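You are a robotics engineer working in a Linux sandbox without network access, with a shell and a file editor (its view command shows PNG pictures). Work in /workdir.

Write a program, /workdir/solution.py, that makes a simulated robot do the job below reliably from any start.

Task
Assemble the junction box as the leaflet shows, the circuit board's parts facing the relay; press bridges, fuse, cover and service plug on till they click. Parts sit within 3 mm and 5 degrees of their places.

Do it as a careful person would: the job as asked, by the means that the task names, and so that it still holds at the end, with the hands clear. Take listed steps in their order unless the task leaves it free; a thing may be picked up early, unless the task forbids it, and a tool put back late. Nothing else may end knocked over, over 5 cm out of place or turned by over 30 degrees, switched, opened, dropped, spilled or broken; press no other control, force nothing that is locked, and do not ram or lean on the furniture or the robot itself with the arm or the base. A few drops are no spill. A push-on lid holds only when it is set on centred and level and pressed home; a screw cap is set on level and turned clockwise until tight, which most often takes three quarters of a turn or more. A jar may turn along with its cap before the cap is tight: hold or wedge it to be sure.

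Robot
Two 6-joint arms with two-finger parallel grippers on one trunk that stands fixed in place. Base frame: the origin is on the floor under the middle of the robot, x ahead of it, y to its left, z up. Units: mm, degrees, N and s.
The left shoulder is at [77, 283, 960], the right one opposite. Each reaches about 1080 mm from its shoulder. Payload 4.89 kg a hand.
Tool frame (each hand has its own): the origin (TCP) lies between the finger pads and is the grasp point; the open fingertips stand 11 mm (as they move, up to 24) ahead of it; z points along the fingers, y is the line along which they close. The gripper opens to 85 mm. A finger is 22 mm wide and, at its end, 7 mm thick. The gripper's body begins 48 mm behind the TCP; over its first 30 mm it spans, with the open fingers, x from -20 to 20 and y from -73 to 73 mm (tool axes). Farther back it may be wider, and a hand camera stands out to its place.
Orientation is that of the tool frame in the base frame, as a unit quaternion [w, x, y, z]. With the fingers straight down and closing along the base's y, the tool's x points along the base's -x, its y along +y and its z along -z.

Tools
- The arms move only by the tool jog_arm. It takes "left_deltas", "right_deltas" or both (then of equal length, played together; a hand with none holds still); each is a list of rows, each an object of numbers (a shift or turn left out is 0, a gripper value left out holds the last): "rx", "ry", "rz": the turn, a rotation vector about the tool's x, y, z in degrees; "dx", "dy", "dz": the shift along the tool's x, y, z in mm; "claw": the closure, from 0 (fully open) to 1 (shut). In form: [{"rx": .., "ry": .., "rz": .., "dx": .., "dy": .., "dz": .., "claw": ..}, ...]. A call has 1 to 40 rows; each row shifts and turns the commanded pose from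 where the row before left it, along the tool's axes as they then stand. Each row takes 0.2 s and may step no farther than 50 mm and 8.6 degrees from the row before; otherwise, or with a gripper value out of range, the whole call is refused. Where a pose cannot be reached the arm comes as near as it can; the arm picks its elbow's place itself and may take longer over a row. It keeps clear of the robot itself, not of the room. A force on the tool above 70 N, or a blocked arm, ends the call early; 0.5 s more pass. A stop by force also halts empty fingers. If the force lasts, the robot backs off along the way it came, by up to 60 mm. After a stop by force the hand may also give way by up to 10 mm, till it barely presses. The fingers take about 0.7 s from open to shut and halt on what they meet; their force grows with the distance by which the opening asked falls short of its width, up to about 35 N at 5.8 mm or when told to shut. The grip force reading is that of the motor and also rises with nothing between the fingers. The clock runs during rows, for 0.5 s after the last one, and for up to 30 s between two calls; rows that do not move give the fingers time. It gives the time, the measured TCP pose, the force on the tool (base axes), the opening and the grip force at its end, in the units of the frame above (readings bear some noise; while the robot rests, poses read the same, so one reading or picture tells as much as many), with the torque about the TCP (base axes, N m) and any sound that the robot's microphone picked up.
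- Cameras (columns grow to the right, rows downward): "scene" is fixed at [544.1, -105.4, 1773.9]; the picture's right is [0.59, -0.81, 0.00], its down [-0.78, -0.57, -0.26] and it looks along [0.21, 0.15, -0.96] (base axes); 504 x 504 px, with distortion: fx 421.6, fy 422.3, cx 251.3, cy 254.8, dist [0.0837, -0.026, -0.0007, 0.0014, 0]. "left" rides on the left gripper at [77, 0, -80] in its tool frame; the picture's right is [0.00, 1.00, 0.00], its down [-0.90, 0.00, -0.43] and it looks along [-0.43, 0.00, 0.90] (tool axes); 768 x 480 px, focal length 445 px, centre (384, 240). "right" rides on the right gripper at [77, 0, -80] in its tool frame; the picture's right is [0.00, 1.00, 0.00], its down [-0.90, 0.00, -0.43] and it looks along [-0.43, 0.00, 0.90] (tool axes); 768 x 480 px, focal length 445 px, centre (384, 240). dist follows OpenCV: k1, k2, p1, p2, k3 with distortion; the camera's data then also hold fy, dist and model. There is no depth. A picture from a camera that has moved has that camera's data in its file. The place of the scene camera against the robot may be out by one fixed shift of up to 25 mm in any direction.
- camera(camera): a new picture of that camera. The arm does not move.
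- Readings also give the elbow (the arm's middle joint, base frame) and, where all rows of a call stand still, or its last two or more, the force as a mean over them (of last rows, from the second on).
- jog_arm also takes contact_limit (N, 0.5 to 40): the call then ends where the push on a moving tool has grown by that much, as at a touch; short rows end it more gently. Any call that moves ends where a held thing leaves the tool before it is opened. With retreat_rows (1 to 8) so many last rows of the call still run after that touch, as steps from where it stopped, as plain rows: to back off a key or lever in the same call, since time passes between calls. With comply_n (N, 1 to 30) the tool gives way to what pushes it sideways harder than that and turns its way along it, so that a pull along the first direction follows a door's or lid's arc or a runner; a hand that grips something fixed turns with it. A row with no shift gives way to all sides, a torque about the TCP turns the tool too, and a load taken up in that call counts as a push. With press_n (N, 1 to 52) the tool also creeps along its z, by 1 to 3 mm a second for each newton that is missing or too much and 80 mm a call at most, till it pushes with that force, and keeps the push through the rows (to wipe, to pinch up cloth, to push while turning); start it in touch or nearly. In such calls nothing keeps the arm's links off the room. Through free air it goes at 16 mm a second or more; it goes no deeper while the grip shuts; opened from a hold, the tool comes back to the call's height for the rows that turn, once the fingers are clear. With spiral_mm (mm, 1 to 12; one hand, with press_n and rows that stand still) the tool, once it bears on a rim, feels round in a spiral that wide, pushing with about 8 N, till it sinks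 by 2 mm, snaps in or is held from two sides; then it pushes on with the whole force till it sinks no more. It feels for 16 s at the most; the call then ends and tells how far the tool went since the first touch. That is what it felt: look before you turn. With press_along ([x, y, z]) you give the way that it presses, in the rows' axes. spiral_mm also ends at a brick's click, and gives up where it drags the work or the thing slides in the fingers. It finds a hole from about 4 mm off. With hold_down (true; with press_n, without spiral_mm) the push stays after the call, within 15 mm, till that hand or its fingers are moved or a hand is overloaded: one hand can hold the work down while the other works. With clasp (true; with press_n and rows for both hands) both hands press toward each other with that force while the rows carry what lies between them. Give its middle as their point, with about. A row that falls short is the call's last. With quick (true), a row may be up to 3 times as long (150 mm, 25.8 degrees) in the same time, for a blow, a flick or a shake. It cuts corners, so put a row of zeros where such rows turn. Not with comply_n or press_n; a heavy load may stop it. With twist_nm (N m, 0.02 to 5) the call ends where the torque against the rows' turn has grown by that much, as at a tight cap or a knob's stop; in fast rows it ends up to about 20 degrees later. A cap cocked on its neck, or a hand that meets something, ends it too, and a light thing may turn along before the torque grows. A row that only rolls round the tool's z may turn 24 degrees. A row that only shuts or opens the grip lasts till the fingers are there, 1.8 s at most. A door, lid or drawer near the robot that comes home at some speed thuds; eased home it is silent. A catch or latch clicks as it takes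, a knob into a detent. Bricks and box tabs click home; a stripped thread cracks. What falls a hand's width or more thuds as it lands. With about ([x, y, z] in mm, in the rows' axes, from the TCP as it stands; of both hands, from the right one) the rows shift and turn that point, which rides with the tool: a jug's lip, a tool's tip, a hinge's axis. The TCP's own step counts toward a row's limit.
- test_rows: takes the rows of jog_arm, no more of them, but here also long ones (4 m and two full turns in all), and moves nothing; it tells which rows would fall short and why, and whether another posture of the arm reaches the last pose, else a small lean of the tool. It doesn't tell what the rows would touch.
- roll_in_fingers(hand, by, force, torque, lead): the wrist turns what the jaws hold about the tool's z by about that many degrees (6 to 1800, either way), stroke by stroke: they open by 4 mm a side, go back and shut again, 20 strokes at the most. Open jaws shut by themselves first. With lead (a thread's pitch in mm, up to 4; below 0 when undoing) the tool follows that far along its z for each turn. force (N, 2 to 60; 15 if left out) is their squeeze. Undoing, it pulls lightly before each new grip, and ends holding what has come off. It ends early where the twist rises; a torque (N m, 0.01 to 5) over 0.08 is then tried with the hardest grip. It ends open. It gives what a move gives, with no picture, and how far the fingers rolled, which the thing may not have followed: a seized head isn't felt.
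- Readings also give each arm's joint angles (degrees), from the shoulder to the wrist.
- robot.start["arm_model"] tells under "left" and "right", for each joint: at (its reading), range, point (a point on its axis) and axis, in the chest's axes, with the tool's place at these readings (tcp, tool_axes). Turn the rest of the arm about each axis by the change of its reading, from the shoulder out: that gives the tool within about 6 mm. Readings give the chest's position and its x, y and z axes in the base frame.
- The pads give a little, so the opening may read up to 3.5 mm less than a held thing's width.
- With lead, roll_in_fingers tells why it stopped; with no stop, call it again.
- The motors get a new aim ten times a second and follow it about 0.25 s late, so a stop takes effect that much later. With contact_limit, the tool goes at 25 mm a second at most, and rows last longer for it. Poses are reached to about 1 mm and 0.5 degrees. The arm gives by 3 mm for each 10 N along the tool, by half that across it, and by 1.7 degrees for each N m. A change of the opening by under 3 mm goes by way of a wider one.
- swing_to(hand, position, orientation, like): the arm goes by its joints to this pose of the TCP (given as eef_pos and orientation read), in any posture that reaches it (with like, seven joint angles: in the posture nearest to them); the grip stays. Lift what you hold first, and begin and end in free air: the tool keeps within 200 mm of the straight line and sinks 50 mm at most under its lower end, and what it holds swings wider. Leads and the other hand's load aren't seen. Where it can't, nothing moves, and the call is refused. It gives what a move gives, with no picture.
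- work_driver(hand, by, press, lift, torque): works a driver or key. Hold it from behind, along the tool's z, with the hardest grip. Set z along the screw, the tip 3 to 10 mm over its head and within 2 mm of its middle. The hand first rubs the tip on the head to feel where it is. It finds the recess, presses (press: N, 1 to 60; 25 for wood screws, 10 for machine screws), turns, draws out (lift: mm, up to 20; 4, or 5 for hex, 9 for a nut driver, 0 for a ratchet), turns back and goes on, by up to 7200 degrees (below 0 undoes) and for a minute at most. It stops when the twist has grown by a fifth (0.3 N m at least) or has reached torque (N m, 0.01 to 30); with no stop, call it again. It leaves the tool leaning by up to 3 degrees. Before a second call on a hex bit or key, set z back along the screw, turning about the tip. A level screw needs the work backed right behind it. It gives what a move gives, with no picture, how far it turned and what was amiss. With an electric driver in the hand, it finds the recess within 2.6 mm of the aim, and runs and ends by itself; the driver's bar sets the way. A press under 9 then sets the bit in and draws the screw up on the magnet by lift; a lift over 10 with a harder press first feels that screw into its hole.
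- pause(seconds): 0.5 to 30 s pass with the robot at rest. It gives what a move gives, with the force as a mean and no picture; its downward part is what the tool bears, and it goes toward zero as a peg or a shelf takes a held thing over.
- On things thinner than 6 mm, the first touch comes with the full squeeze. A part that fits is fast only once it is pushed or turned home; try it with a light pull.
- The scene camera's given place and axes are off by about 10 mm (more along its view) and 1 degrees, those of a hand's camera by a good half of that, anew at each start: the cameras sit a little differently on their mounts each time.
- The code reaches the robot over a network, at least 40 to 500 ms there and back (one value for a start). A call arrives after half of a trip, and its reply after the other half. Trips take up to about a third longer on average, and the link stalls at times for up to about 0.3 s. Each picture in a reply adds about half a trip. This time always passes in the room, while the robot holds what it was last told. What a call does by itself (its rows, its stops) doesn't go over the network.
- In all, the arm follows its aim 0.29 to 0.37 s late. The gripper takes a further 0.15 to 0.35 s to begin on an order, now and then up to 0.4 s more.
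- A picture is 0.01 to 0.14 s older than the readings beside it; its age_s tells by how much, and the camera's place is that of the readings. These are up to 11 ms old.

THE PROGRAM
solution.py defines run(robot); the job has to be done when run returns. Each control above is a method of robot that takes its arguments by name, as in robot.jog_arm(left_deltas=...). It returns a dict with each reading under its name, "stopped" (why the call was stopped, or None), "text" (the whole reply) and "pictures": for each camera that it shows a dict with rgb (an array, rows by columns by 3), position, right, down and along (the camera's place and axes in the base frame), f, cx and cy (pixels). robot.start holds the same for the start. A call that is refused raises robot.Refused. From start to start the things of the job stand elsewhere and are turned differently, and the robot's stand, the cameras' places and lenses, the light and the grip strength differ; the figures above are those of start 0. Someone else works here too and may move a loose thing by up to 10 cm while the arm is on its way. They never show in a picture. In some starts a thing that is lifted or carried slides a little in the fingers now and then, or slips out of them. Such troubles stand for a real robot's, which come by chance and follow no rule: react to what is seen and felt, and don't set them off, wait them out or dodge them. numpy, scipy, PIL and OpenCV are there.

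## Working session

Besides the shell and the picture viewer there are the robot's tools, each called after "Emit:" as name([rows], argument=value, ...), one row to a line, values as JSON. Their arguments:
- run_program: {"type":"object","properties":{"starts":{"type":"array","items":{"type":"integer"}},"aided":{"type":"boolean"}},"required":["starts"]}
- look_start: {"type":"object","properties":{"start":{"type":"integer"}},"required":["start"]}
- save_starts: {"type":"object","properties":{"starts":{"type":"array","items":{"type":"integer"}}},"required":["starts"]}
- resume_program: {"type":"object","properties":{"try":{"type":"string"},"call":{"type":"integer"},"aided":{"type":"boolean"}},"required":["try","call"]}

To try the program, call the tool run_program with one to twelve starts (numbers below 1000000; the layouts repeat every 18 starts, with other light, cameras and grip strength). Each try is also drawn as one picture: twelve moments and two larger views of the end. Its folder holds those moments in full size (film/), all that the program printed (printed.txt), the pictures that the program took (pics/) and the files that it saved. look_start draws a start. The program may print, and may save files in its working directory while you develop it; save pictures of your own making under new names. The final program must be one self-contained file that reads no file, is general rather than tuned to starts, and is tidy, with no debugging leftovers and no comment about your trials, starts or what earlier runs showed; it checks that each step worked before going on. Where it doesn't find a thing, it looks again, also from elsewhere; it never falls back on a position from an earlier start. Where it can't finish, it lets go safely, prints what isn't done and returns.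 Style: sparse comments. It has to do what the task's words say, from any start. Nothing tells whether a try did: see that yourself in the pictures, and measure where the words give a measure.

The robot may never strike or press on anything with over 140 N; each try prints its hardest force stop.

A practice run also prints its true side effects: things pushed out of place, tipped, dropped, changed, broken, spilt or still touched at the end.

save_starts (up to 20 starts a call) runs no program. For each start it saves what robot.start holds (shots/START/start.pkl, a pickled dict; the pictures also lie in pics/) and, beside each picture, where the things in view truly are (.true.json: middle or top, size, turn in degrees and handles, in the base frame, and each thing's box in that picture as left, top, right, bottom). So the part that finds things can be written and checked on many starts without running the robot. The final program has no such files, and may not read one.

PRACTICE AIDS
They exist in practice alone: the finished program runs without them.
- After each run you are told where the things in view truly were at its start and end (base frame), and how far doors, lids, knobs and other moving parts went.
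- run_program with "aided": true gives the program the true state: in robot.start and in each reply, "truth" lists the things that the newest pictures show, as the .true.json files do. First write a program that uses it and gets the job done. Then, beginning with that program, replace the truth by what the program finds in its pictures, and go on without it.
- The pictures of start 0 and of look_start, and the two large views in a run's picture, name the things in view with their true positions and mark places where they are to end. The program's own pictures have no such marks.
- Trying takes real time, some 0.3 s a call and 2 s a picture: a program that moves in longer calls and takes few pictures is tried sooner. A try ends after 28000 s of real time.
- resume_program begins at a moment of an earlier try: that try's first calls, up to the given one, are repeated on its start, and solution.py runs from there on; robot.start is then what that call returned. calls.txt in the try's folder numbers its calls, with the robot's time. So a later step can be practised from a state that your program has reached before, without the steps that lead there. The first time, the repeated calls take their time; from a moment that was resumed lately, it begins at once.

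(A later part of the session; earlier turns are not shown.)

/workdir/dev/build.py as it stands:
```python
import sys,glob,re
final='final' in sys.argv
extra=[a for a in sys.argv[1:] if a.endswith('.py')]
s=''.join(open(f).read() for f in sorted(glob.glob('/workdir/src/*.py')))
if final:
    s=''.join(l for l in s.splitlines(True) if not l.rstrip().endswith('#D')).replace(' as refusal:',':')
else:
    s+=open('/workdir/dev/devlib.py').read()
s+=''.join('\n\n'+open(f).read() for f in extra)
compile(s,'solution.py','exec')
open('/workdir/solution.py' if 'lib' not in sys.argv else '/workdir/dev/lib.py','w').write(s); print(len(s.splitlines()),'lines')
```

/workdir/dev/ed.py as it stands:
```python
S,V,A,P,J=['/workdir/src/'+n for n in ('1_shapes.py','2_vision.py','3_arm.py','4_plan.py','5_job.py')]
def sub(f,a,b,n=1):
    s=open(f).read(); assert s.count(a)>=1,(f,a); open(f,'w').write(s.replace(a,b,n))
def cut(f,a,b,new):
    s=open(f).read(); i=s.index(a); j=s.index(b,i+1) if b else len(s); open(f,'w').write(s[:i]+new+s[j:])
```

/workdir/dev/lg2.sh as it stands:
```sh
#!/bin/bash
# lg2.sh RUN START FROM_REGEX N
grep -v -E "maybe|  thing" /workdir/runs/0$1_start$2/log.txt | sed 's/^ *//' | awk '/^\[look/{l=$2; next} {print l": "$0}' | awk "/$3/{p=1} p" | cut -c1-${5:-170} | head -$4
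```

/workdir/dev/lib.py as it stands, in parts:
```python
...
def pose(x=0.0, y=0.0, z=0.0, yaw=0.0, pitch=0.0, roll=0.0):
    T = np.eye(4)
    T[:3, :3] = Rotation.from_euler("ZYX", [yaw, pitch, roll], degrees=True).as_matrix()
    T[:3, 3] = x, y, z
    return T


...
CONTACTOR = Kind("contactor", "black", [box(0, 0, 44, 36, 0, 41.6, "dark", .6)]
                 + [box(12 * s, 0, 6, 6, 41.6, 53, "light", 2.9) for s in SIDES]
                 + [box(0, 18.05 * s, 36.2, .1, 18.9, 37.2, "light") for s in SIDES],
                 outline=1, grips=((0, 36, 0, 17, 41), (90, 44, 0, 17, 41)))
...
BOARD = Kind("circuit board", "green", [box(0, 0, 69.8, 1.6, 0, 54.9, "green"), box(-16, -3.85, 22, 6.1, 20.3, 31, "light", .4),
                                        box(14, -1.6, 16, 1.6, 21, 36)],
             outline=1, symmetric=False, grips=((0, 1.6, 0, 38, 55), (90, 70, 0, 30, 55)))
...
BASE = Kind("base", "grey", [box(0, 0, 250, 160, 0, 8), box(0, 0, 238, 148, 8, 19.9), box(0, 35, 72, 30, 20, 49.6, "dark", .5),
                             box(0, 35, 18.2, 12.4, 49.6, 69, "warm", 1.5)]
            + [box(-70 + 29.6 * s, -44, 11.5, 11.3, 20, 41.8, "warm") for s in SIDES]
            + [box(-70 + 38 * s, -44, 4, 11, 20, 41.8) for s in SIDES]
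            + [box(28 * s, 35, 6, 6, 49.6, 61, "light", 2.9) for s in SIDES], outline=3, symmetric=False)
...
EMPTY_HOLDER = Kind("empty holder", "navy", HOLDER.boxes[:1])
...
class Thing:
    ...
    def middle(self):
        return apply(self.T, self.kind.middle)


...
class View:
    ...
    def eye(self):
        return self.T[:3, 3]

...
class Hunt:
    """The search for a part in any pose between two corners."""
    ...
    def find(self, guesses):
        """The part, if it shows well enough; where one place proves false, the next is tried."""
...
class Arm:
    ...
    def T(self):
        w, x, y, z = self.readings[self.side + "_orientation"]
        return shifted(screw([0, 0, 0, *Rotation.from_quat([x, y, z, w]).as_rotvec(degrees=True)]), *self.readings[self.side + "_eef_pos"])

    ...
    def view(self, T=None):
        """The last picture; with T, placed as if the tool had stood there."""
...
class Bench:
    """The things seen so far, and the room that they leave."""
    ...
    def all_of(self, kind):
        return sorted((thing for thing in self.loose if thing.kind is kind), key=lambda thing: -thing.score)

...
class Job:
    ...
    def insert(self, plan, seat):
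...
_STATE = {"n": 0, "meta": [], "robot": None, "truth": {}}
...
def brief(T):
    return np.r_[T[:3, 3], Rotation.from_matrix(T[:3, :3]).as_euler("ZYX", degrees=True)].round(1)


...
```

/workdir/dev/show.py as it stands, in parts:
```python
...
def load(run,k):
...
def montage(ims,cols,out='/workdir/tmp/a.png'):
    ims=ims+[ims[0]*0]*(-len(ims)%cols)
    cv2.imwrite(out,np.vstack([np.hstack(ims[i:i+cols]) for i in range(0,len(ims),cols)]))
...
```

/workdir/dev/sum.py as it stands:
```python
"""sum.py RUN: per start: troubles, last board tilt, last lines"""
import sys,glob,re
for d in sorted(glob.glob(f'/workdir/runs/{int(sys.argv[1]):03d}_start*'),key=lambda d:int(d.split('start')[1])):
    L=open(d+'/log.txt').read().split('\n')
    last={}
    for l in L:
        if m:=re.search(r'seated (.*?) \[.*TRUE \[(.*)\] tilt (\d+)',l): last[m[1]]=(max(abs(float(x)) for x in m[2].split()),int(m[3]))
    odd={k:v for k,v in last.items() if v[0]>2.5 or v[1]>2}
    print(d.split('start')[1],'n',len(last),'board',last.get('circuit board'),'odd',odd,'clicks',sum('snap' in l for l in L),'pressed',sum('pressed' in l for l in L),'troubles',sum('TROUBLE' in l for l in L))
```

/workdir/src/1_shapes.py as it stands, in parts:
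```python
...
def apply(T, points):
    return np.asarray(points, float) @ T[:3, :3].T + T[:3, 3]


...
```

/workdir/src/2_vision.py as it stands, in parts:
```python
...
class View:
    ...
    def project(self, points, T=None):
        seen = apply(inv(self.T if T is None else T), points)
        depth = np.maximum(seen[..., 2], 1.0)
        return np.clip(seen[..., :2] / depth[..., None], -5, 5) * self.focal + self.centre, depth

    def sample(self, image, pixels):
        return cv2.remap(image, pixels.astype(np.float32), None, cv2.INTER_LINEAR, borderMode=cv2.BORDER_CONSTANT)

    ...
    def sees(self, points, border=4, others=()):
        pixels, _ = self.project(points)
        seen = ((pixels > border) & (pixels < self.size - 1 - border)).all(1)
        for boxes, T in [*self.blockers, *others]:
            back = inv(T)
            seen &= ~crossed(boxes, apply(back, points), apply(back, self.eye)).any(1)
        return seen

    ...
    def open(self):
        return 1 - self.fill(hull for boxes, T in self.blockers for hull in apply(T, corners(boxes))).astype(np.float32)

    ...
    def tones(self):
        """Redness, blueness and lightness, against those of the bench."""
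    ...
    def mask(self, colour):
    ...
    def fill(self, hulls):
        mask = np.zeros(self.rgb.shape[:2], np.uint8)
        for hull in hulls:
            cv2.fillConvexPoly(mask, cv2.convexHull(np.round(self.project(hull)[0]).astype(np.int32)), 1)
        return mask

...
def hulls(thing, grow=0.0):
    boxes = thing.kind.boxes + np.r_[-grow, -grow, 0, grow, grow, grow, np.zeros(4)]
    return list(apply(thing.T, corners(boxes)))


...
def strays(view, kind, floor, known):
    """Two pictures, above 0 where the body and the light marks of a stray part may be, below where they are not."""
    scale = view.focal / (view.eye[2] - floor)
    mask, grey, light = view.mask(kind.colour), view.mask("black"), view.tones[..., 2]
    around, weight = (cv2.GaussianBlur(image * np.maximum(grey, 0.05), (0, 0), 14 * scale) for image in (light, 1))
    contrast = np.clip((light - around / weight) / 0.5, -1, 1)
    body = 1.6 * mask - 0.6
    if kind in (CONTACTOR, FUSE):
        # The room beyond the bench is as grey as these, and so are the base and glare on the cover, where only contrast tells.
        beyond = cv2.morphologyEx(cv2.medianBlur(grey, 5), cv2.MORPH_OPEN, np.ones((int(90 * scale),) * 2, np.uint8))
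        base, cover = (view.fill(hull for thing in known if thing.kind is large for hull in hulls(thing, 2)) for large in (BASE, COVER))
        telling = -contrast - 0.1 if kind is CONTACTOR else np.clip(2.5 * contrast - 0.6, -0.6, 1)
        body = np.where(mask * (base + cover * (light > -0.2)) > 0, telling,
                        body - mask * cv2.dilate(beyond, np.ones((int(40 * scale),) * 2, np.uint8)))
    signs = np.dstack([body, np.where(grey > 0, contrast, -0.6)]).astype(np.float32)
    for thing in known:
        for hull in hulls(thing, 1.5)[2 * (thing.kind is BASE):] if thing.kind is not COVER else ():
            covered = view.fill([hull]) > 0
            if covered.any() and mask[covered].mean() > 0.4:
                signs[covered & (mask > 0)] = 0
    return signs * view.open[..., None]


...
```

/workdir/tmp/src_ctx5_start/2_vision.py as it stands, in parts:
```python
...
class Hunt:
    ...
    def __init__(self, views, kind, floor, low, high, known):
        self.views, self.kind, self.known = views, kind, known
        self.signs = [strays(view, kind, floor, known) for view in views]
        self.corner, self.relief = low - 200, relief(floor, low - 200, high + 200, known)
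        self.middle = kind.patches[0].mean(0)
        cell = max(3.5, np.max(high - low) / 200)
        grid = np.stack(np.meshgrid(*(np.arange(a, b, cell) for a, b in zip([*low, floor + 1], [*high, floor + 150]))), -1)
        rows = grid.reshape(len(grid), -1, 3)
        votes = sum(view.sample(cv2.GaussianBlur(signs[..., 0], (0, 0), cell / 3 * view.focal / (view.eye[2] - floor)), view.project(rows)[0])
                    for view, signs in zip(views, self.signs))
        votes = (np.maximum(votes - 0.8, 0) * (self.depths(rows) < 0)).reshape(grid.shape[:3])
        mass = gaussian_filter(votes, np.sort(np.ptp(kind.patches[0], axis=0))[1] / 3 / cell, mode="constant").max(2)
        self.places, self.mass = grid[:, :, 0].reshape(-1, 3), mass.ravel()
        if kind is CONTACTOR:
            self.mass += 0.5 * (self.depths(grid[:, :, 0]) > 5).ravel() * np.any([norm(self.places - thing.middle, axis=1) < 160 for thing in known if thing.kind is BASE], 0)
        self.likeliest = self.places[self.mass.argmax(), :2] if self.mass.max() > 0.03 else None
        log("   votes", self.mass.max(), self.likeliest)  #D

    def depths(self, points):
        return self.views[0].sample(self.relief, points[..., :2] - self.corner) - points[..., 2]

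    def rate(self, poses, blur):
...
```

```bash
cd /workdir && python3 - <<'EOF'
import sys; sys.path.insert(0,'dev')
from show import *
ims=[]
for k in (30,31,32,33,59,60,61,62):
    v=load('36.308',k); s=strays(v,CONTACTOR,v.meta['floor'],v.things)[...,0]
    c=v.project(np.array([[690,30,774.]]))[0][0].astype(int); x,y=np.clip(c-[130,110],0,[768-260,480-220])
    h=np.dstack([np.clip(-s,0,1)*255,s*0,np.clip(s,0,1)*255]).astype(np.uint8)
    ims.append(np.vstack([v.raw[y:y+220,x:x+260,::-1],h[y:y+220,x:x+260]]))
montage(ims,4)
EOF
```

```text
(no output)
```

View /workdir/tmp/a.png

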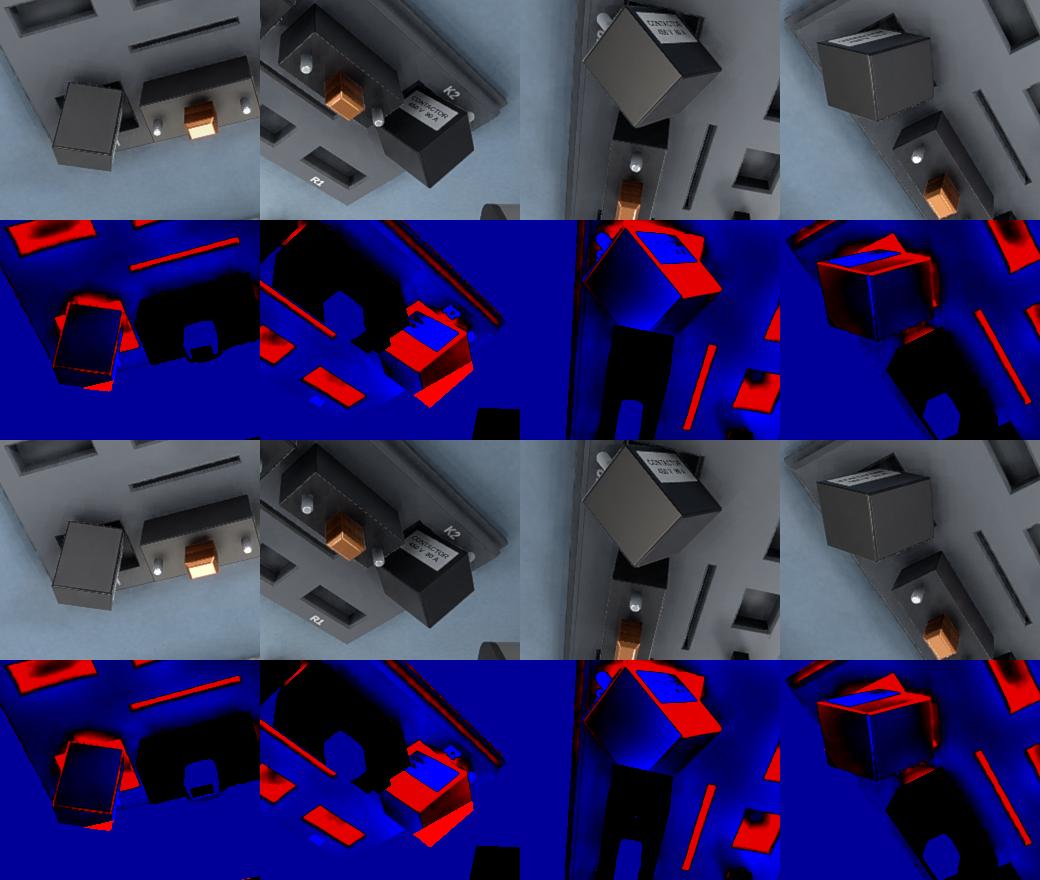

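```bash
cd /workdir && cat > tmp/hue.py <<'EOF'
import sys; sys.path.insert(0,'/workdir/dev')
from show import *
for d in sorted(glob.glob('/workdir/runs/03[06]_start*')):
    run=f'{int(d.split("/")[-1][:3])}.{d.split("start")[1]}'; meta=pickle.load(open(d+'/meta.pkl','rb')); out=[]
    for k,m in enumerate(meta):
        th=m['things'] or []; base=[T for n,T,s in th if n=='base']
        if not base or m['held'] or k<22 or len(out)>=3: continue
        on=[T for n,T,s in th if n=='contactor' and 5<T[2,3]-base[0][2,3]<10]
        if not on or any(n=='bridge' and T[2,3]>base[0][2,3]+30 for n,T,s in th): continue
        v=load(run,k); pts=apply(on[0],[[x,y,41.7] for x in (-18,0,18) for y in (-12,12)]+[[0,0,41.7]])
        if not v.sees(pts).all(): continue
        cool=v.tones[...,1]-v.tones[...,0]; b=[t for t in v.things if t.kind is BASE][0]
        deck=(v.fill(hulls(b)[1:2])>0)&(v.open>0)&(v.mask('black')>0)
        px=v.project(pts)[0][None]; c=np.median(v.sample(cool,px)); l=np.median(v.sample(v.tones[...,2].copy(),px))
        q=np.percentile(cool[deck],[25,50,75]); out.append(f'{c-q[1]:+.2f} (L{l-np.median(v.tones[...,2][deck]):+.1f} iqr {q[2]-q[0]:.2f})')
    print(run,*out[:2])
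EOF
python3 tmp/hue.py
```

```text
30.100 -0.06 (L-0.5 iqr 0.02) -0.09 (L+0.0 iqr 0.03)
30.101 -0.03 (L-0.4 iqr 0.01) -0.02 (L-0.4 iqr 0.02)
30.102 -0.09 (L-0.0 iqr 0.06) -0.04 (L-0.5 iqr 0.03)
30.103 -0.09 (L-0.0 iqr 0.04) -0.02 (L-0.4 iqr 0.02)
30.104 -0.06 (L-0.2 iqr 0.02) -0.06 (L-0.2 iqr 0.03)
30.105 -0.04 (L-0.4 iqr 0.03) -0.04 (L-0.0 iqr 0.05)
30.106 -0.06 (L-0.4 iqr 0.02) -0.04 (L-0.3 iqr 0.03)
30.107 +0.01 (L-0.5 iqr 0.04) -0.04 (L-0.5 iqr 0.03)
30.108 -0.05 (L-0.0 iqr 0.08)
30.109 -0.00 (L-0.6 iqr 0.03)
30.110 -0.07 (L-0.4 iqr 0.02) -0.05 (L-0.0 iqr 0.06)
30.111 -0.01 (L-0.6 iqr 0.03)
36.300 -0.02 (L-0.4 iqr 0.02)
36.301 -0.01 (L-0.4 iqr 0.02) -0.03 (L-0.4 iqr 0.02)
36.302 -0.06 (L-0.5 iqr 0.02)
36.303 -0.05 (L-0.4 iqr 0.02) -0.03 (L-0.3 iqr 0.04)
36.304 -0.03 (L-0.4 iqr 0.03) -0.02 (L-0.2 iqr 0.03)
36.305 -0.02 (L-0.3 iqr 0.03) -0.06 (L+0.0 iqr 0.04)
36.306
36.307 -0.03 (L-0.5 iqr 0.03)
36.308 -0.02 (L-0.3 iqr 0.03) -0.16 (L+0.0 iqr 0.03)
36.309 -0.04 (L-0.5 iqr 0.02) -0.06 (L-0.2 iqr 0.04)
36.310 -0.06 (L-0.2 iqr 0.02) -0.06 (L-0.2 iqr 0.04)
36.311 -0.10 (L-0.2 iqr 0.02) -0.01 (L+0.0 iqr 0.03)
```

```bash
cd /workdir && cp src/2_vision.py tmp/2_vision_prehue.py && PYTHONPATH=dev python3 - <<'EOF'
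from ed import *
sub(V,'''        telling = -contrast - 0.1 if kind is CONTACTOR else np.clip(2.5 * contrast - 0.6, -0.6, 1)
''','''        if kind is CONTACTOR:
            # Its glossy faces can be as light as the base, but are then warmer.
            warmth = cv2.GaussianBlur(view.tones[..., 0] - view.tones[..., 1], (0, 0), 1.5)
            warmth -= np.median(warmth[mask * base > 0]) if (mask * base).any() else 0
            telling = np.minimum(np.clip((warmth - 0.02) / 0.06, 0, 1) - contrast - 0.1, 1)
        else:
            telling = np.clip(2.5 * contrast - 0.6, -0.6, 1)
''')
EOF
python3 dev/build.py lib; grep -o "contactor[^ ]*" tmp/cases2 | wc -l; time timeout 570 python3 dev/t_hunt.py contactor
```

```text
2220 lines
9
contactor:20.1:29-32 e 1.1 tilt 0/0 s 0.76 8s
contactor:25.1:21-24 e 1.6 tilt 0/0 s 1.18 10s
contactor:26.11:24-27 e 1.4 tilt 0/0 s 1.14 9s
contactor:26.9:30-33 e 0.8 tilt 0/0 s 0.99 9s
contactor:36.308:30-33 e 0.8 tilt 123/124 s 0.80 11s
contactor:36.308:54-57 NONE
contactor:36.308:59-62 e 0.7 tilt 124/124 s 0.66 10s
contactor:36.308:88-91 e 0.7 tilt 124/124 s 0.66 10s
contactor:36.308:112-115 NONE
bad 2 of 9
real	0m44.914s
user	1m10.707s
sys	0m10.936s
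```

```bash
cd /workdir && python3 - <<'EOF'
import sys,io; sys.path.insert(0,'dev')
from show import *
import lib
lib._STATE['log']=io.StringIO()
for k in (54,112):
    v=load('36.308',k); near=v.eye+v.T[:3,2]*(765-v.eye[2])/v.T[2,2]; print('aimed at',near.round(),'contactor at [696 -2]')
for i in (78,95,112):
    V=[load('36.306',k) for k in range(i,i+4)]; b=Bench(); b.floor,b.loose,b.outline=V[0].meta['floor'],V[-1].things,np.array([[300,-900],[1300,-900],[1300,900],[300,900.]])
    h=b.all_of(EMPTY_HOLDER)[0]; near=h.middle[:2]
    t=Hunt(V,BOARD,b,near-170,near+170).find([h.T@pose(z=4,yaw=y) for y in (0,180)]); print(i,t and (t.middle.round(1),brief(t.T),round(t.score,2)))
EOF
python3 dev/build.py; rm -rf tmp/src_v2; cp -r src tmp/src_v2
```

```text
aimed at [ 426. -371.  765.] contactor at [696 -2]
aimed at [ 426. -396.  765.] contactor at [696 -2]
78 (array([966.1, 422.1, 770.3]), array([970.4, 422.8, 743.1, -87. ,   1. ,   2.7]), np.float64(0.84))
95 None
112 (array([965.5, 422.2, 770.6]), array([970. , 422.3, 743.4, -88.5,  -0. ,   3.1]), np.float64(0.63))
2220 lines
```

Emit:
run_program(starts=[306,308,312,313,314,315,316,317,318,319,320,321], aided=true)

```text
start 306: the program ran to its end; ended at 978 s after 355 calls; force stops 0; side effects: none; picture: runs/037_start306/film.png
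truly, at the start (base frame, mm): junction box base middle [845.0, 146.0, 775.0], turned -99.0 degrees; black contactor middle [951.0, -40.0, 766.0], turned -104.0 degrees; black contactor middle [694.0, -211.0, 766.0], turned -86.0 degrees; blue relay middle [868.0, -107.0, 757.0], turned 176.0 degrees; gold resistor middle [1015.0, -11.0, 754.0], turned 151.0 degrees; green circuit board middle [965.0, 422.0, 771.0], turned -87.0 degrees; white fuse middle [688.0, 28.0, 755.0], turned 47.0 degrees; copper bridge middle [844.0, -272.0, 749.0], turned -86.0 degrees; copper bridge middle [718.0, -90.0, 749.0], turned -149.0 degrees; clear cover middle [834.0, 461.0, 783.0], turned -81.0 degrees; orange service plug middle [693.0, 353.0, 765.0], turned -20.0 degrees
truly, at the end (base frame, mm): junction box base middle [845.0, 147.0, 775.0], turned -99.0 degrees; black contactor middle [868.0, 68.0, 774.0], turned 82.0 degrees; black contactor middle [891.0, 215.0, 774.0], turned -98.0 degrees; blue relay middle [800.0, 146.0, 765.0], turned -98.0 degrees; gold resistor middle [790.0, 78.0, 762.0], turned -98.0 degrees; green circuit board middle [836.0, 147.0, 775.0], turned -99.0 degrees; white fuse middle [812.0, 222.0, 775.0], turned 81.0 degrees; copper bridge middle [872.0, 96.0, 800.0], turned -98.0 degrees; copper bridge middle [886.0, 186.0, 800.0], turned -98.0 degrees; clear cover middle [845.0, 147.0, 792.0], turned -98.0 degrees; orange service plug middle [879.0, 141.0, 815.0], turned -98.0 degrees
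Mishap: the bridge is not where it was
The junction box is assembled.

start 308: the program ran to its end; ended at 808 s after 298 calls; force stops 0; side effects: none; picture: runs/037_start308/film.png
truly, at the start (base frame, mm): junction box base middle [659.0, 78.0, 775.0], turned -92.0 degrees; black contactor middle [629.0, -270.0, 766.0], turned 111.0 degrees; black contactor middle [632.0, -152.0, 766.0], turned 87.0 degrees; blue relay middle [462.0, 64.0, 757.0], turned 46.0 degrees; gold resistor middle [541.0, -298.0, 754.0], turned 16.0 degrees; green circuit board middle [786.0, 358.0, 771.0], turned -124.0 degrees; white fuse middle [482.0, -38.0, 755.0], turned 23.0 degrees; copper bridge middle [703.0, -189.0, 749.0], turned 59.0 degrees; copper bridge middle [482.0, -170.0, 749.0], turned 28.0 degrees; clear cover middle [568.0, 375.0, 783.0], turned -177.0 degrees; orange service plug middle [482.0, 137.0, 765.0], turned -67.0 degrees; board holder middle [790.0, 355.0, 748.0], turned -124.0 degrees
truly, at the end (base frame, mm): junction box base middle [660.0, 78.0, 775.0], turned -92.0 degrees; black contactor middle [692.0, 1.0, 774.0], turned 88.0 degrees; black contactor middle [697.0, 151.0, 774.0], turned 88.0 degrees; blue relay middle [616.0, 72.0, 765.0], turned 88.0 degrees; gold resistor middle [613.0, 5.0, 762.0], turned 88.0 degrees; green circuit board middle [650.0, 78.0, 775.0], turned -92.0 degrees; white fuse middle [618.0, 149.0, 775.0], turned 88.0 degrees; copper bridge middle [693.0, 31.0, 800.0], turned 88.0 degrees; copper bridge middle [696.0, 122.0, 800.0], turned 88.0 degrees; clear cover middle [660.0, 78.0, 792.0], turned -92.0 degrees; orange service plug middle [695.0, 77.0, 815.0], turned -92.0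 degrees
Mishap: the resistor slipped out
The junction box is assembled.

start 312: the program ran to its end; ended at 750 s after 290 calls; force stops 0; side effects: none; picture: runs/037_start312/film.png
truly, at the start (base frame, mm): junction box base middle [700.0, 109.0, 775.0], turned 175.0 degrees; black contactor middle [495.0, 113.0, 766.0], turned -174.0 degrees; black contactor middle [633.0, -124.0, 766.0], turned 5.0 degrees; blue relay middle [553.0, -14.0, 757.0], turned -158.0 degrees; gold resistor middle [541.0, -183.0, 754.0], turned -88.0 degrees; green circuit board middle [789.0, 265.0, 771.0], turned -88.0 degrees; white fuse middle [762.0, -79.0, 755.0], turned -43.0 degrees; copper bridge middle [566.0, -71.0, 749.0], turned -4.0 degrees; copper bridge middle [730.0, -197.0, 749.0], turned 118.0 degrees; clear cover middle [625.0, 389.0, 783.0], turned 59.0 degrees; orange service plug middle [802.0, 484.0, 765.0], turned -107.0 degrees; board holder middle [794.0, 266.0, 748.0], turned -88.0 degrees; leaflet middle [960.0, 177.0, 873.0], turned -90.0 degrees
truly, at the end (base frame, mm): junction box base middle [700.0, 109.0, 775.0], turned 174.0 degrees; black contactor middle [770.0, 67.0, 774.0], turned 174.0 degrees; black contactor middle [621.0, 82.0, 774.0], turned -6.0 degrees; blue relay middle [696.0, 153.0, 765.0], turned 174.0 degrees; gold resistor middle [629.0, 161.0, 762.0], turned -6.0 degrees; green circuit board middle [701.0, 118.0, 775.0], turned 174.0 degrees; white fuse middle [774.0, 145.0, 775.0], turned -6.0 degrees; copper bridge middle [741.0, 69.0, 800.0], turned -6.0 degrees; copper bridge middle [651.0, 79.0, 800.0], turned 174.0 degrees; clear cover middle [700.0, 109.0, 792.0], turned 174.0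 degrees; orange service plug middle [696.0, 74.0, 815.0], turned 174.0 degrees
Mishap: the bridge slipped out
The junction box is assembled.

start 313: the program ran to its end; ended at 728 s after 271 calls; force stops 0; side effects: none; picture: runs/037_start313/film.png
truly, at the start (base frame, mm): junction box base middle [625.0, 50.0, 775.0], turned -90.0 degrees; black contactor middle [602.0, -282.0, 766.0], turned 12.0 degrees; black contactor middle [756.0, -115.0, 766.0], turned 18.0 degrees; blue relay middle [532.0, -175.0, 757.0], turned -69.0 degrees; gold resistor middle [796.0, 63.0, 754.0], turned 53.0 degrees; green circuit board middle [730.0, 339.0, 771.0], turned -80.0 degrees; white fuse middle [513.0, -263.0, 755.0], turned -101.0 degrees; copper bridge middle [686.0, -321.0, 749.0], turned 165.0 degrees; copper bridge middle [645.0, -160.0, 749.0], turned -111.0 degrees; clear cover middle [557.0, 362.0, 783.0], turned -74.0 degrees; orange service plug middle [470.0, 39.0, 765.0], turned 88.0 degrees; board holder middle [734.0, 340.0, 748.0], turned -80.0 degrees; leaflet middle [954.0, 97.0, 873.0], turned -92.0 degrees
truly, at the end (base frame, mm): junction box base middle [625.0, 51.0, 775.0], turned -90.0 degrees; black contactor middle [661.0, 126.0, 774.0], turned 90.0 degrees; black contactor middle [660.0, -24.0, 774.0], turned 90.0 degrees; blue relay middle [581.0, 42.0, 765.0], turned -90.0 degrees; gold resistor middle [581.0, -24.0, 762.0], turned 90.0 degrees; green circuit board middle [616.0, 51.0, 775.0], turned -90.0 degrees; white fuse middle [581.0, 121.0, 775.0], turned -90.0 degrees; copper bridge middle [660.0, 5.0, 800.0], turned -90.0 degrees; copper bridge middle [660.0, 96.0, 800.0], turned -90.0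 degrees; clear cover middle [625.0, 51.0, 792.0], turned -90.0 degrees; orange service plug middle [660.0, 51.0, 815.0], turned 90.0 degrees
The junction box is assembled.

start 314: the program ran to its end; ended at 943 s after 339 calls; force stops 0; side effects: none; picture: runs/037_start314/film.png
truly, at the start (base frame, mm): junction box base middle [750.0, -45.0, 775.0], turned -70.0 degrees; black contactor middle [951.0, -160.0, 766.0], turned -10.0 degrees; black contactor middle [808.0, -274.0, 766.0], turned 154.0 degrees; blue relay middle [957.0, -333.0, 757.0], turned 105.0 degrees; gold resistor middle [738.0, -453.0, 754.0], turned -88.0 degrees; green circuit board middle [929.0, 248.0, 771.0], turned -104.0 degrees; white fuse middle [726.0, -272.0, 755.0], turned 53.0 degrees; copper bridge middle [603.0, -136.0, 749.0], turned 81.0 degrees; copper bridge middle [616.0, -251.0, 749.0], turned -62.0 degrees; clear cover middle [775.0, 263.0, 783.0], turned -105.0 degrees; orange service plug middle [622.0, 275.0, 765.0], turned 30.0 degrees
truly, at the end (base frame, mm): junction box base middle [750.0, -46.0, 775.0], turned -70.0 degrees; black contactor middle [809.0, -105.0, 774.0], turned -70.0 degrees; black contactor middle [757.0, 36.0, 774.0], turned 110.0 degrees; blue relay middle [712.0, -69.0, 765.0], turned 110.0 degrees; gold resistor middle [734.0, -131.0, 762.0], turned -70.0 degrees; green circuit board middle [741.0, -50.0, 775.0], turned -70.0 degrees; white fuse middle [685.0, 5.0, 775.0], turned 110.0 degrees; copper bridge middle [767.0, 9.0, 800.0], turned 110.0 degrees; copper bridge middle [799.0, -76.0, 800.0], turned -70.0 degrees; clear cover middle [750.0, -46.0, 792.0], turned -70.0 degrees; orange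 service plug middle [783.0, -34.0, 815.0], turned -70.0 degrees
Mishap: the contactor is not where it was
Mishap: the bridge slipped out
The junction box is assembled.

start 315: the program ran to its end; ended at 886 s after 340 calls; force stops 0; side effects: none; picture: runs/037_start315/film.png
truly, at the start (base frame, mm): junction box base middle [692.0, 25.0, 775.0], turned 165.0 degrees; black contactor middle [712.0, -172.0, 766.0], turned -158.0 degrees; black contactor middle [831.0, -187.0, 766.0], turned -125.0 degrees; blue relay middle [516.0, -48.0, 757.0], turned 170.0 degrees; gold resistor middle [500.0, -240.0, 754.0], turned 95.0 degrees; green circuit board middle [805.0, 217.0, 771.0], turned -70.0 degrees; white fuse middle [622.0, 185.0, 755.0], turned 45.0 degrees; copper bridge middle [530.0, -170.0, 749.0], turned -121.0 degrees; copper bridge middle [713.0, -275.0, 749.0], turned -168.0 degrees; clear cover middle [659.0, 387.0, 783.0], turned -100.0 degrees; orange service plug middle [497.0, 66.0, 765.0], turned -85.0 degrees; board holder middle [810.0, 219.0, 748.0], turned -70.0 degrees
truly, at the end (base frame, mm): junction box base middle [691.0, 26.0, 775.0], turned 165.0 degrees; black contactor middle [755.0, -26.0, 774.0], turned 165.0 degrees; black contactor middle [609.0, 11.0, 774.0], turned 166.0 degrees; blue relay middle [694.0, 71.0, 765.0], turned 166.0 degrees; gold resistor middle [629.0, 88.0, 762.0], turned 166.0 degrees; green circuit board middle [693.0, 35.0, 775.0], turned 165.0 degrees; white fuse middle [770.0, 51.0, 775.0], turned -14.0 degrees; copper bridge middle [726.0, -19.0, 800.0], turned -15.0 degrees; copper bridge middle [638.0, 3.0, 800.0], turned 166.0 degrees; clear cover middle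 [691.0, 26.0, 792.0], turned 166.0 degrees; orange service plug middle [682.0, -8.0, 815.0], turned -14.0 degrees
Mishap: the contactor did not come up as it should
Mishap: the contactor is not where it was
Mishap: the bridge slipped out
The junction box is assembled.

start 316: the program ran to its end; ended at 717 s after 286 calls; force stops 0; side effects: none; picture: runs/037_start316/film.png
truly, at the start (base frame, mm): junction box base middle [599.0, 34.0, 775.0], turned 8.0 degrees; black contactor middle [834.0, 45.0, 766.0], turned -168.0 degrees; black contactor middle [741.0, -177.0, 766.0], turned 40.0 degrees; blue relay middle [638.0, -272.0, 757.0], turned -14.0 degrees; gold resistor middle [569.0, -297.0, 754.0], turned -68.0 degrees; green circuit board middle [832.0, 239.0, 771.0], turned -72.0 degrees; white fuse middle [670.0, -423.0, 755.0], turned -69.0 degrees; copper bridge middle [593.0, -149.0, 749.0], turned 166.0 degrees; copper bridge middle [530.0, -228.0, 749.0], turned -15.0 degrees; clear cover middle [680.0, 321.0, 783.0], turned -78.0 degrees; orange service plug middle [525.0, 232.0, 765.0], turned -80.0 degrees; board holder middle [836.0, 240.0, 748.0], turned -72.0 degrees
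truly, at the end (base frame, mm): junction box base middle [599.0, 34.0, 775.0], turned 8.0 degrees; black contactor middle [669.0, 80.0, 774.0], turned -173.0 degrees; black contactor middle [519.0, 59.0, 774.0], turned 7.0 degrees; blue relay middle [613.0, -9.0, 765.0], turned 7.0 degrees; gold resistor middle [679.0, 0.0, 762.0], turned 7.0 degrees; green circuit board middle [599.0, 25.0, 775.0], turned 8.0 degrees; white fuse middle [535.0, -18.0, 775.0], turned 8.0 degrees; copper bridge middle [639.0, 75.0, 800.0], turned -173.0 degrees; copper bridge middle [549.0, 63.0, 800.0], turned 7.0 degrees; clear cover middle [599.0, 34.0, 792.0], turned 8.0 degrees; orange service plug middle [594.0, 69.0, 815.0], turned 7.0 degrees
Mishap: the service plug did not come up as it should
The junction box is assembled.

start 317: the program ran to its end; ended at 759 s after 270 calls; force stops 0; side effects: none; picture: runs/037_start317/film.png
truly, at the start (base frame, mm): junction box base middle [779.0, -53.0, 775.0], turned -112.0 degrees; black contactor middle [612.0, -389.0, 766.0], turned 8.0 degrees; black contactor middle [587.0, -521.0, 766.0], turned -43.0 degrees; blue relay middle [584.0, 77.0, 757.0], turned -164.0 degrees; gold resistor middle [560.0, -2.0, 754.0], turned 145.0 degrees; green circuit board middle [865.0, 181.0, 771.0], turned -96.0 degrees; white fuse middle [774.0, -287.0, 755.0], turned -98.0 degrees; copper bridge middle [837.0, -297.0, 749.0], turned -26.0 degrees; copper bridge middle [615.0, -65.0, 749.0], turned -18.0 degrees; clear cover middle [724.0, 258.0, 783.0], turned -84.0 degrees; orange service plug middle [570.0, 176.0, 765.0], turned 15.0 degrees
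truly, at the end (base frame, mm): junction box base middle [780.0, -53.0, 775.0], turned -112.0 degrees; black contactor middle [841.0, 3.0, 774.0], turned 68.0 degrees; black contactor middle [784.0, -136.0, 774.0], turned 68.0 degrees; blue relay middle [737.0, -44.0, 765.0], turned -112.0 degrees; gold resistor middle [711.0, -106.0, 762.0], turned -112.0 degrees; green circuit board middle [772.0, -49.0, 775.0], turned -112.0 degrees; white fuse middle [766.0, 28.0, 775.0], turned -112.0 degrees; copper bridge middle [830.0, -24.0, 800.0], turned 68.0 degrees; copper bridge middle [795.0, -108.0, 800.0], turned 68.0 degrees; clear cover middle [780.0, -53.0, 792.0], turned -112.0 degrees; orange service plug middle [812.0, -66.0, 815.0], turned 68.0 degrees
The junction box is assembled.

start 318: the program ran to its end; ended at 897 s after 300 calls; force stops 0; side effects: none; picture: runs/037_start318/film.png
truly, at the start (base frame, mm): junction box base middle [753.0, -15.0, 775.0], turned -77.0 degrees; black contactor middle [807.0, -447.0, 766.0], turned 134.0 degrees; black contactor middle [890.0, -316.0, 766.0], turned 105.0 degrees; blue relay middle [702.0, -190.0, 757.0], turned 146.0 degrees; gold resistor middle [890.0, -370.0, 754.0], turned 6.0 degrees; green circuit board middle [919.0, 261.0, 771.0], turned -105.0 degrees; white fuse middle [916.0, 11.0, 755.0], turned 103.0 degrees; copper bridge middle [785.0, -220.0, 749.0], turned -180.0 degrees; copper bridge middle [710.0, -247.0, 749.0], turned 151.0 degrees; clear cover middle [738.0, 252.0, 783.0], turned 163.0 degrees; orange service plug middle [606.0, -33.0, 765.0], turned 109.0 degrees
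truly, at the end (base frame, mm): junction box base middle [753.0, -16.0, 775.0], turned -77.0 degrees; black contactor middle [770.0, 66.0, 774.0], turned 103.0 degrees; black contactor middle [804.0, -80.0, 774.0], turned 103.0 degrees; blue relay middle [712.0, -33.0, 765.0], turned 103.0 degrees; gold resistor middle [728.0, -102.0, 768.0], turned 103.0 degrees; green circuit board middle [745.0, -17.0, 775.0], turned -77.0 degrees; white fuse middle [695.0, 43.0, 775.0], turned 103.0 degrees; copper bridge middle [777.0, 37.0, 800.0], turned -77.0 degrees; copper bridge middle [798.0, -52.0, 800.0], turned 103.0 degrees; clear cover middle [753.0, -16.0, 792.0], turned -77.0 degrees; orange service plug middle [787.0, -8.0, 815.0], turned 103.0 degrees
Mishap: the contactor slipped out
The junction box is assembled.

start 319: the program ran to its end; ended at 897 s after 356 calls; force stops 0; side effects: none; picture: runs/037_start319/film.png
truly, at the start (base frame, mm): junction box base middle [751.0, 129.0, 775.0], turned -84.0 degrees; black contactor middle [1058.0, -75.0, 766.0], turned 35.0 degrees; black contactor middle [832.0, -157.0, 766.0], turned 81.0 degrees; blue relay middle [778.0, -188.0, 757.0], turned -173.0 degrees; gold resistor middle [678.0, -29.0, 754.0], turned 176.0 degrees; green circuit board middle [898.0, 333.0, 771.0], turned -75.0 degrees; white fuse middle [928.0, -229.0, 755.0], turned 144.0 degrees; copper bridge middle [624.0, 84.0, 749.0], turned -92.0 degrees; copper bridge middle [618.0, -114.0, 749.0], turned 50.0 degrees; clear cover middle [713.0, 417.0, 783.0], turned 10.0 degrees; orange service plug middle [899.0, 166.0, 765.0], turned 77.0 degrees; board holder middle [902.0, 334.0, 748.0], turned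 -75.0 degrees
truly, at the end (base frame, mm): junction box base middle [750.0, 129.0, 775.0], turned -84.0 degrees; black contactor middle [792.0, 59.0, 774.0], turned 96.0 degrees; black contactor middle [778.0, 208.0, 774.0], turned 95.0 degrees; blue relay middle [707.0, 118.0, 765.0], turned -84.0 degrees; gold resistor middle [714.0, 51.0, 762.0], turned 96.0 degrees; green circuit board middle [741.0, 129.0, 775.0], turned -84.0 degrees; white fuse middle [700.0, 195.0, 775.0], turned -84.0 degrees; copper bridge middle [781.0, 178.0, 800.0], turned -84.0 degrees; copper bridge middle [790.0, 88.0, 800.0], turned 96.0 degrees; clear cover middle [750.0, 129.0, 792.0], turned -84.0 degrees; orange service plug middle [785.0, 133.0, 815.0], turned 95.0 degrees
Mishap: the bridge is not where it was
Mishap: the bridge slipped out
The junction box is assembled.

start 320: the program ran to its end; ended at 1064 s after 385 calls; force stops 0; side effects: none; picture: runs/037_start320/film.png
truly, at the start (base frame, mm): junction box base middle [824.0, 112.0, 775.0], turned -98.0 degrees; black contactor middle [973.0, -32.0, 766.0], turned 170.0 degrees; black contactor middle [966.0, -115.0, 766.0], turned 98.0 degrees; blue relay middle [914.0, -186.0, 757.0], turned 63.0 degrees; gold resistor middle [747.0, -189.0, 754.0], turned -61.0 degrees; green circuit board middle [978.0, 378.0, 771.0], turned -75.0 degrees; white fuse middle [632.0, 80.0, 755.0], turned -99.0 degrees; copper bridge middle [783.0, -318.0, 749.0], turned -40.0 degrees; copper bridge middle [864.0, -93.0, 749.0], turned -104.0 degrees; clear cover middle [834.0, 415.0, 783.0], turned -88.0 degrees; orange service plug middle [673.0, 417.0, 765.0], turned -106.0 degrees
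truly, at the end (base frame, mm): junction box base middle [825.0, 113.0, 775.0], turned -98.0 degrees; black contactor middle [870.0, 183.0, 774.0], turned -97.0 degrees; black contactor middle [850.0, 34.0, 774.0], turned 83.0 degrees; blue relay middle [780.0, 111.0, 765.0], turned 82.0 degrees; gold resistor middle [772.0, 44.0, 762.0], turned -97.0 degrees; green circuit board middle [816.0, 115.0, 775.0], turned -98.0 degrees; white fuse middle [791.0, 188.0, 775.0], turned -98.0 degrees; copper bridge middle [854.0, 63.0, 800.0], turned 83.0 degrees; copper bridge middle [866.0, 153.0, 800.0], turned -97.0 degrees; clear cover middle [825.0, 113.0, 792.0], turned -97.0 degrees; orange service plug middle [860.0, 108.0, 815.0], turned -97.0 degrees
Mishap: the resistor slipped out
Mishap: the relay slipped out
Mishap: the relay slipped out
The junction box is assembled.

start 321: the program ran to its end; ended at 886 s after 319 calls; force stops 0; side effects: none; picture: runs/037_start321/film.png
truly, at the start (base frame, mm): junction box base middle [751.0, 37.0, 775.0], turned -22.0 degrees; black contactor middle [876.0, -202.0, 766.0], turned 74.0 degrees; black contactor middle [767.0, -327.0, 766.0], turned -66.0 degrees; blue relay middle [639.0, -253.0, 757.0], turned 160.0 degrees; gold resistor middle [627.0, -386.0, 754.0], turned 146.0 degrees; green circuit board middle [910.0, 317.0, 771.0], turned -95.0 degrees; white fuse middle [583.0, -164.0, 755.0], turned -106.0 degrees; copper bridge middle [797.0, -170.0, 749.0], turned 144.0 degrees; copper bridge middle [696.0, -259.0, 749.0], turned 47.0 degrees; clear cover middle [711.0, 330.0, 783.0], turned 90.0 degrees; orange service plug middle [558.0, -33.0, 765.0], turned -29.0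 degrees
truly, at the end (base frame, mm): junction box base middle [754.0, 36.0, 775.0], turned -22.0 degrees; black contactor middle [836.0, 40.0, 774.0], turned 158.0 degrees; black contactor middle [697.0, 96.0, 774.0], turned -22.0 degrees; blue relay middle [745.0, -9.0, 765.0], turned 158.0 degrees; gold resistor middle [806.0, -33.0, 762.0], turned 158.0 degrees; green circuit board middle [751.0, 27.0, 775.0], turned -22.0 degrees; white fuse middle [672.0, 21.0, 775.0], turned -22.0 degrees; copper bridge middle [809.0, 51.0, 800.0], turned 158.0 degrees; copper bridge middle [724.0, 85.0, 800.0], turned -22.0 degrees; clear cover middle [754.0, 36.0, 792.0], turned -22.0 degrees; orange service plug middle [767.0, 68.0, 815.0], turned -22.0 degrees
Mishap: the contactor is not where it was
Mishap: the bridge slipped out
The junction box is assembled.
```

```bash
cd /workdir; python3 dev/sum.py 37 | cut -c1-110; dev/lg2.sh 37 318 "resistor (left|right)" 60 150 | grep -E "resistor|hold|down|hover|gap|lifted|measured|TROUBLE" | head -24; dev/lg2.sh 37 318 "seated circuit" 40 150 | grep -E "seated res"
```

```text
306 n 10 board (1.2, 1) odd {} clicks 5 pressed 0 troubles 1
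308 n 10 board (1.2, 1) odd {} clicks 5 pressed 0 troubles 1
312 n 10 board (0.6, 1) odd {} clicks 5 pressed 0 troubles 1
313 n 10 board (1.5, 1) odd {} clicks 5 pressed 0 troubles 0
314 n 10 board (1.1, 2) odd {} clicks 5 pressed 0 troubles 2
315 n 10 board (1.8, 1) odd {} clicks 5 pressed 0 troubles 3
316 n 10 board (0.9, 1) odd {} clicks 5 pressed 0 troubles 1
317 n 10 board (1.1, 1) odd {} clicks 5 pressed 0 troubles 0
318 n 10 board (1.4, 1) odd {'resistor': (5.0, 15)} clicks 5 pressed 0 troubles 1
319 n 10 board (1.3, 1) odd {} clicks 5 pressed 0 troubles 2
320 n 10 board (1.7, 1) odd {} clicks 5 pressed 0 troubles 3
321 n 10 board (0.7, 1) odd {} clicks 5 pressed 0 troubles 2
57: resistor right grip 0 direct [ 889.8 -369.7  741.     5.5    0.     0. ]
58: measured [ 890.  -369.6  741.     5.5    0.     0. ] share 0.67 moved [0.2 0.1 0.  0.  0.  0. ]
58: measured [ 890.  -369.6  741.     5.5    0.     0. ] share 0.67 moved [0.2 0.1 0.  0.  0.  0. ]
59: measured [ 890.  -369.1  741.     5.3    0.     0. ] share 0.9 moved [ 0.   0.5  0.  -0.2  0.   0. ]
59: measured [ 890.  -369.2  741.     5.3    0.     0. ] share 0.77 moved [ 0.   0.4  0.  -0.2  0.   0. ]
59: gap 17.8 force [0.  1.1 0.4] off [ 2.   0.8 -0.4 -0.1 -0.  -0.3]
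60: lifted None 17.8 [-0.1  0.   0.1]
61: hold 0.5 0.65 [0.54] TRUE [-0.3  0.1 -1.1] tilt 0
62: hold 9.5 0.68 [0.] TRUE [-0.2 -1.6 -7.7] tilt 6
62: hover base [ 0.2 -0.5  0.  -0.1  0.   0. ] 1
62: down [ 0.8 -0.7  5.1 -0.1 -0.1 -0.3] [-0.2  1.8  1.3] 17.8 17 (right hand): the force on the tool c 
63: hold 8.5 0.68 [0.02] TRUE [-0.  -3.3  1. ] tilt 13
64: seated resistor [-0.  -0.2  0.1 -0.1  0.   0. ] 0.39 TRUE [ 0.9 -3.9  5. ] tilt 16
65: seated resistor [-0.7 -1.   0.2  0.7 -0.1  0.2] 0.67 TRUE [ 0.9 -3.9  5. ] tilt 16
66: measured [ 702.1 -189.1  741.   145.6    0.     0. ] share 1.0 moved [-0. -0.  0. -0.  0.  0.]
66: measured [ 702.1 -189.1  741.   145.6    0.     0. ] share 1.0 moved [-0. -0.  0. -0.  0.  0.]
67: measured [ 702.5 -189.   741.   145.3    0.     0. ] share 1.0 moved [-0.3 -0.4  0.  -0.3  0.   0. ]
67: measured [ 702.4 -189.   741.   145.2    0.     0. ] share 0.94 moved [-0.2 -0.3  0.  -0.4  0.   0. ]
67: gap 24.2 force [ 0.   0.  -0.2] off [ 0.7  0.6  0.1 -0.2 -0.  -0.3]
68: lifted None 24.2 [-0.7 -0.9 -0.1]
69: hold 0.0 0.99 [0.99] TRUE [ 0.6  0.1 -1.5] tilt 0
70: hold 0.0 0.78 [0.78] TRUE [ 0.2 -0.2 -1. ] tilt 0
70: hover base [-0. -0.  0. -0.  0.  0.] 1
70: down [ 0.1 -0.2  0.   0.1  0.1 -0.2] [-1.1 -2.4  7.4] 24.2  
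81: seated resistor [-0.  -0.2  0.1 -0.1 -0.   0. ] 0.1 TRUE [ 0.9 -3.9  5. ] tilt 15
82: seated resistor [-0.  -0.1  0.1 -0.2  0.  -0. ] 0.38 TRUE [ 0.9 -3.8  5. ] tilt 15
83: seated resistor [-0.7 -1.1  0.2  0.7 -0.1  0.2] 0.64 TRUE [ 1.1 -3.5  5. ] tilt 15
```

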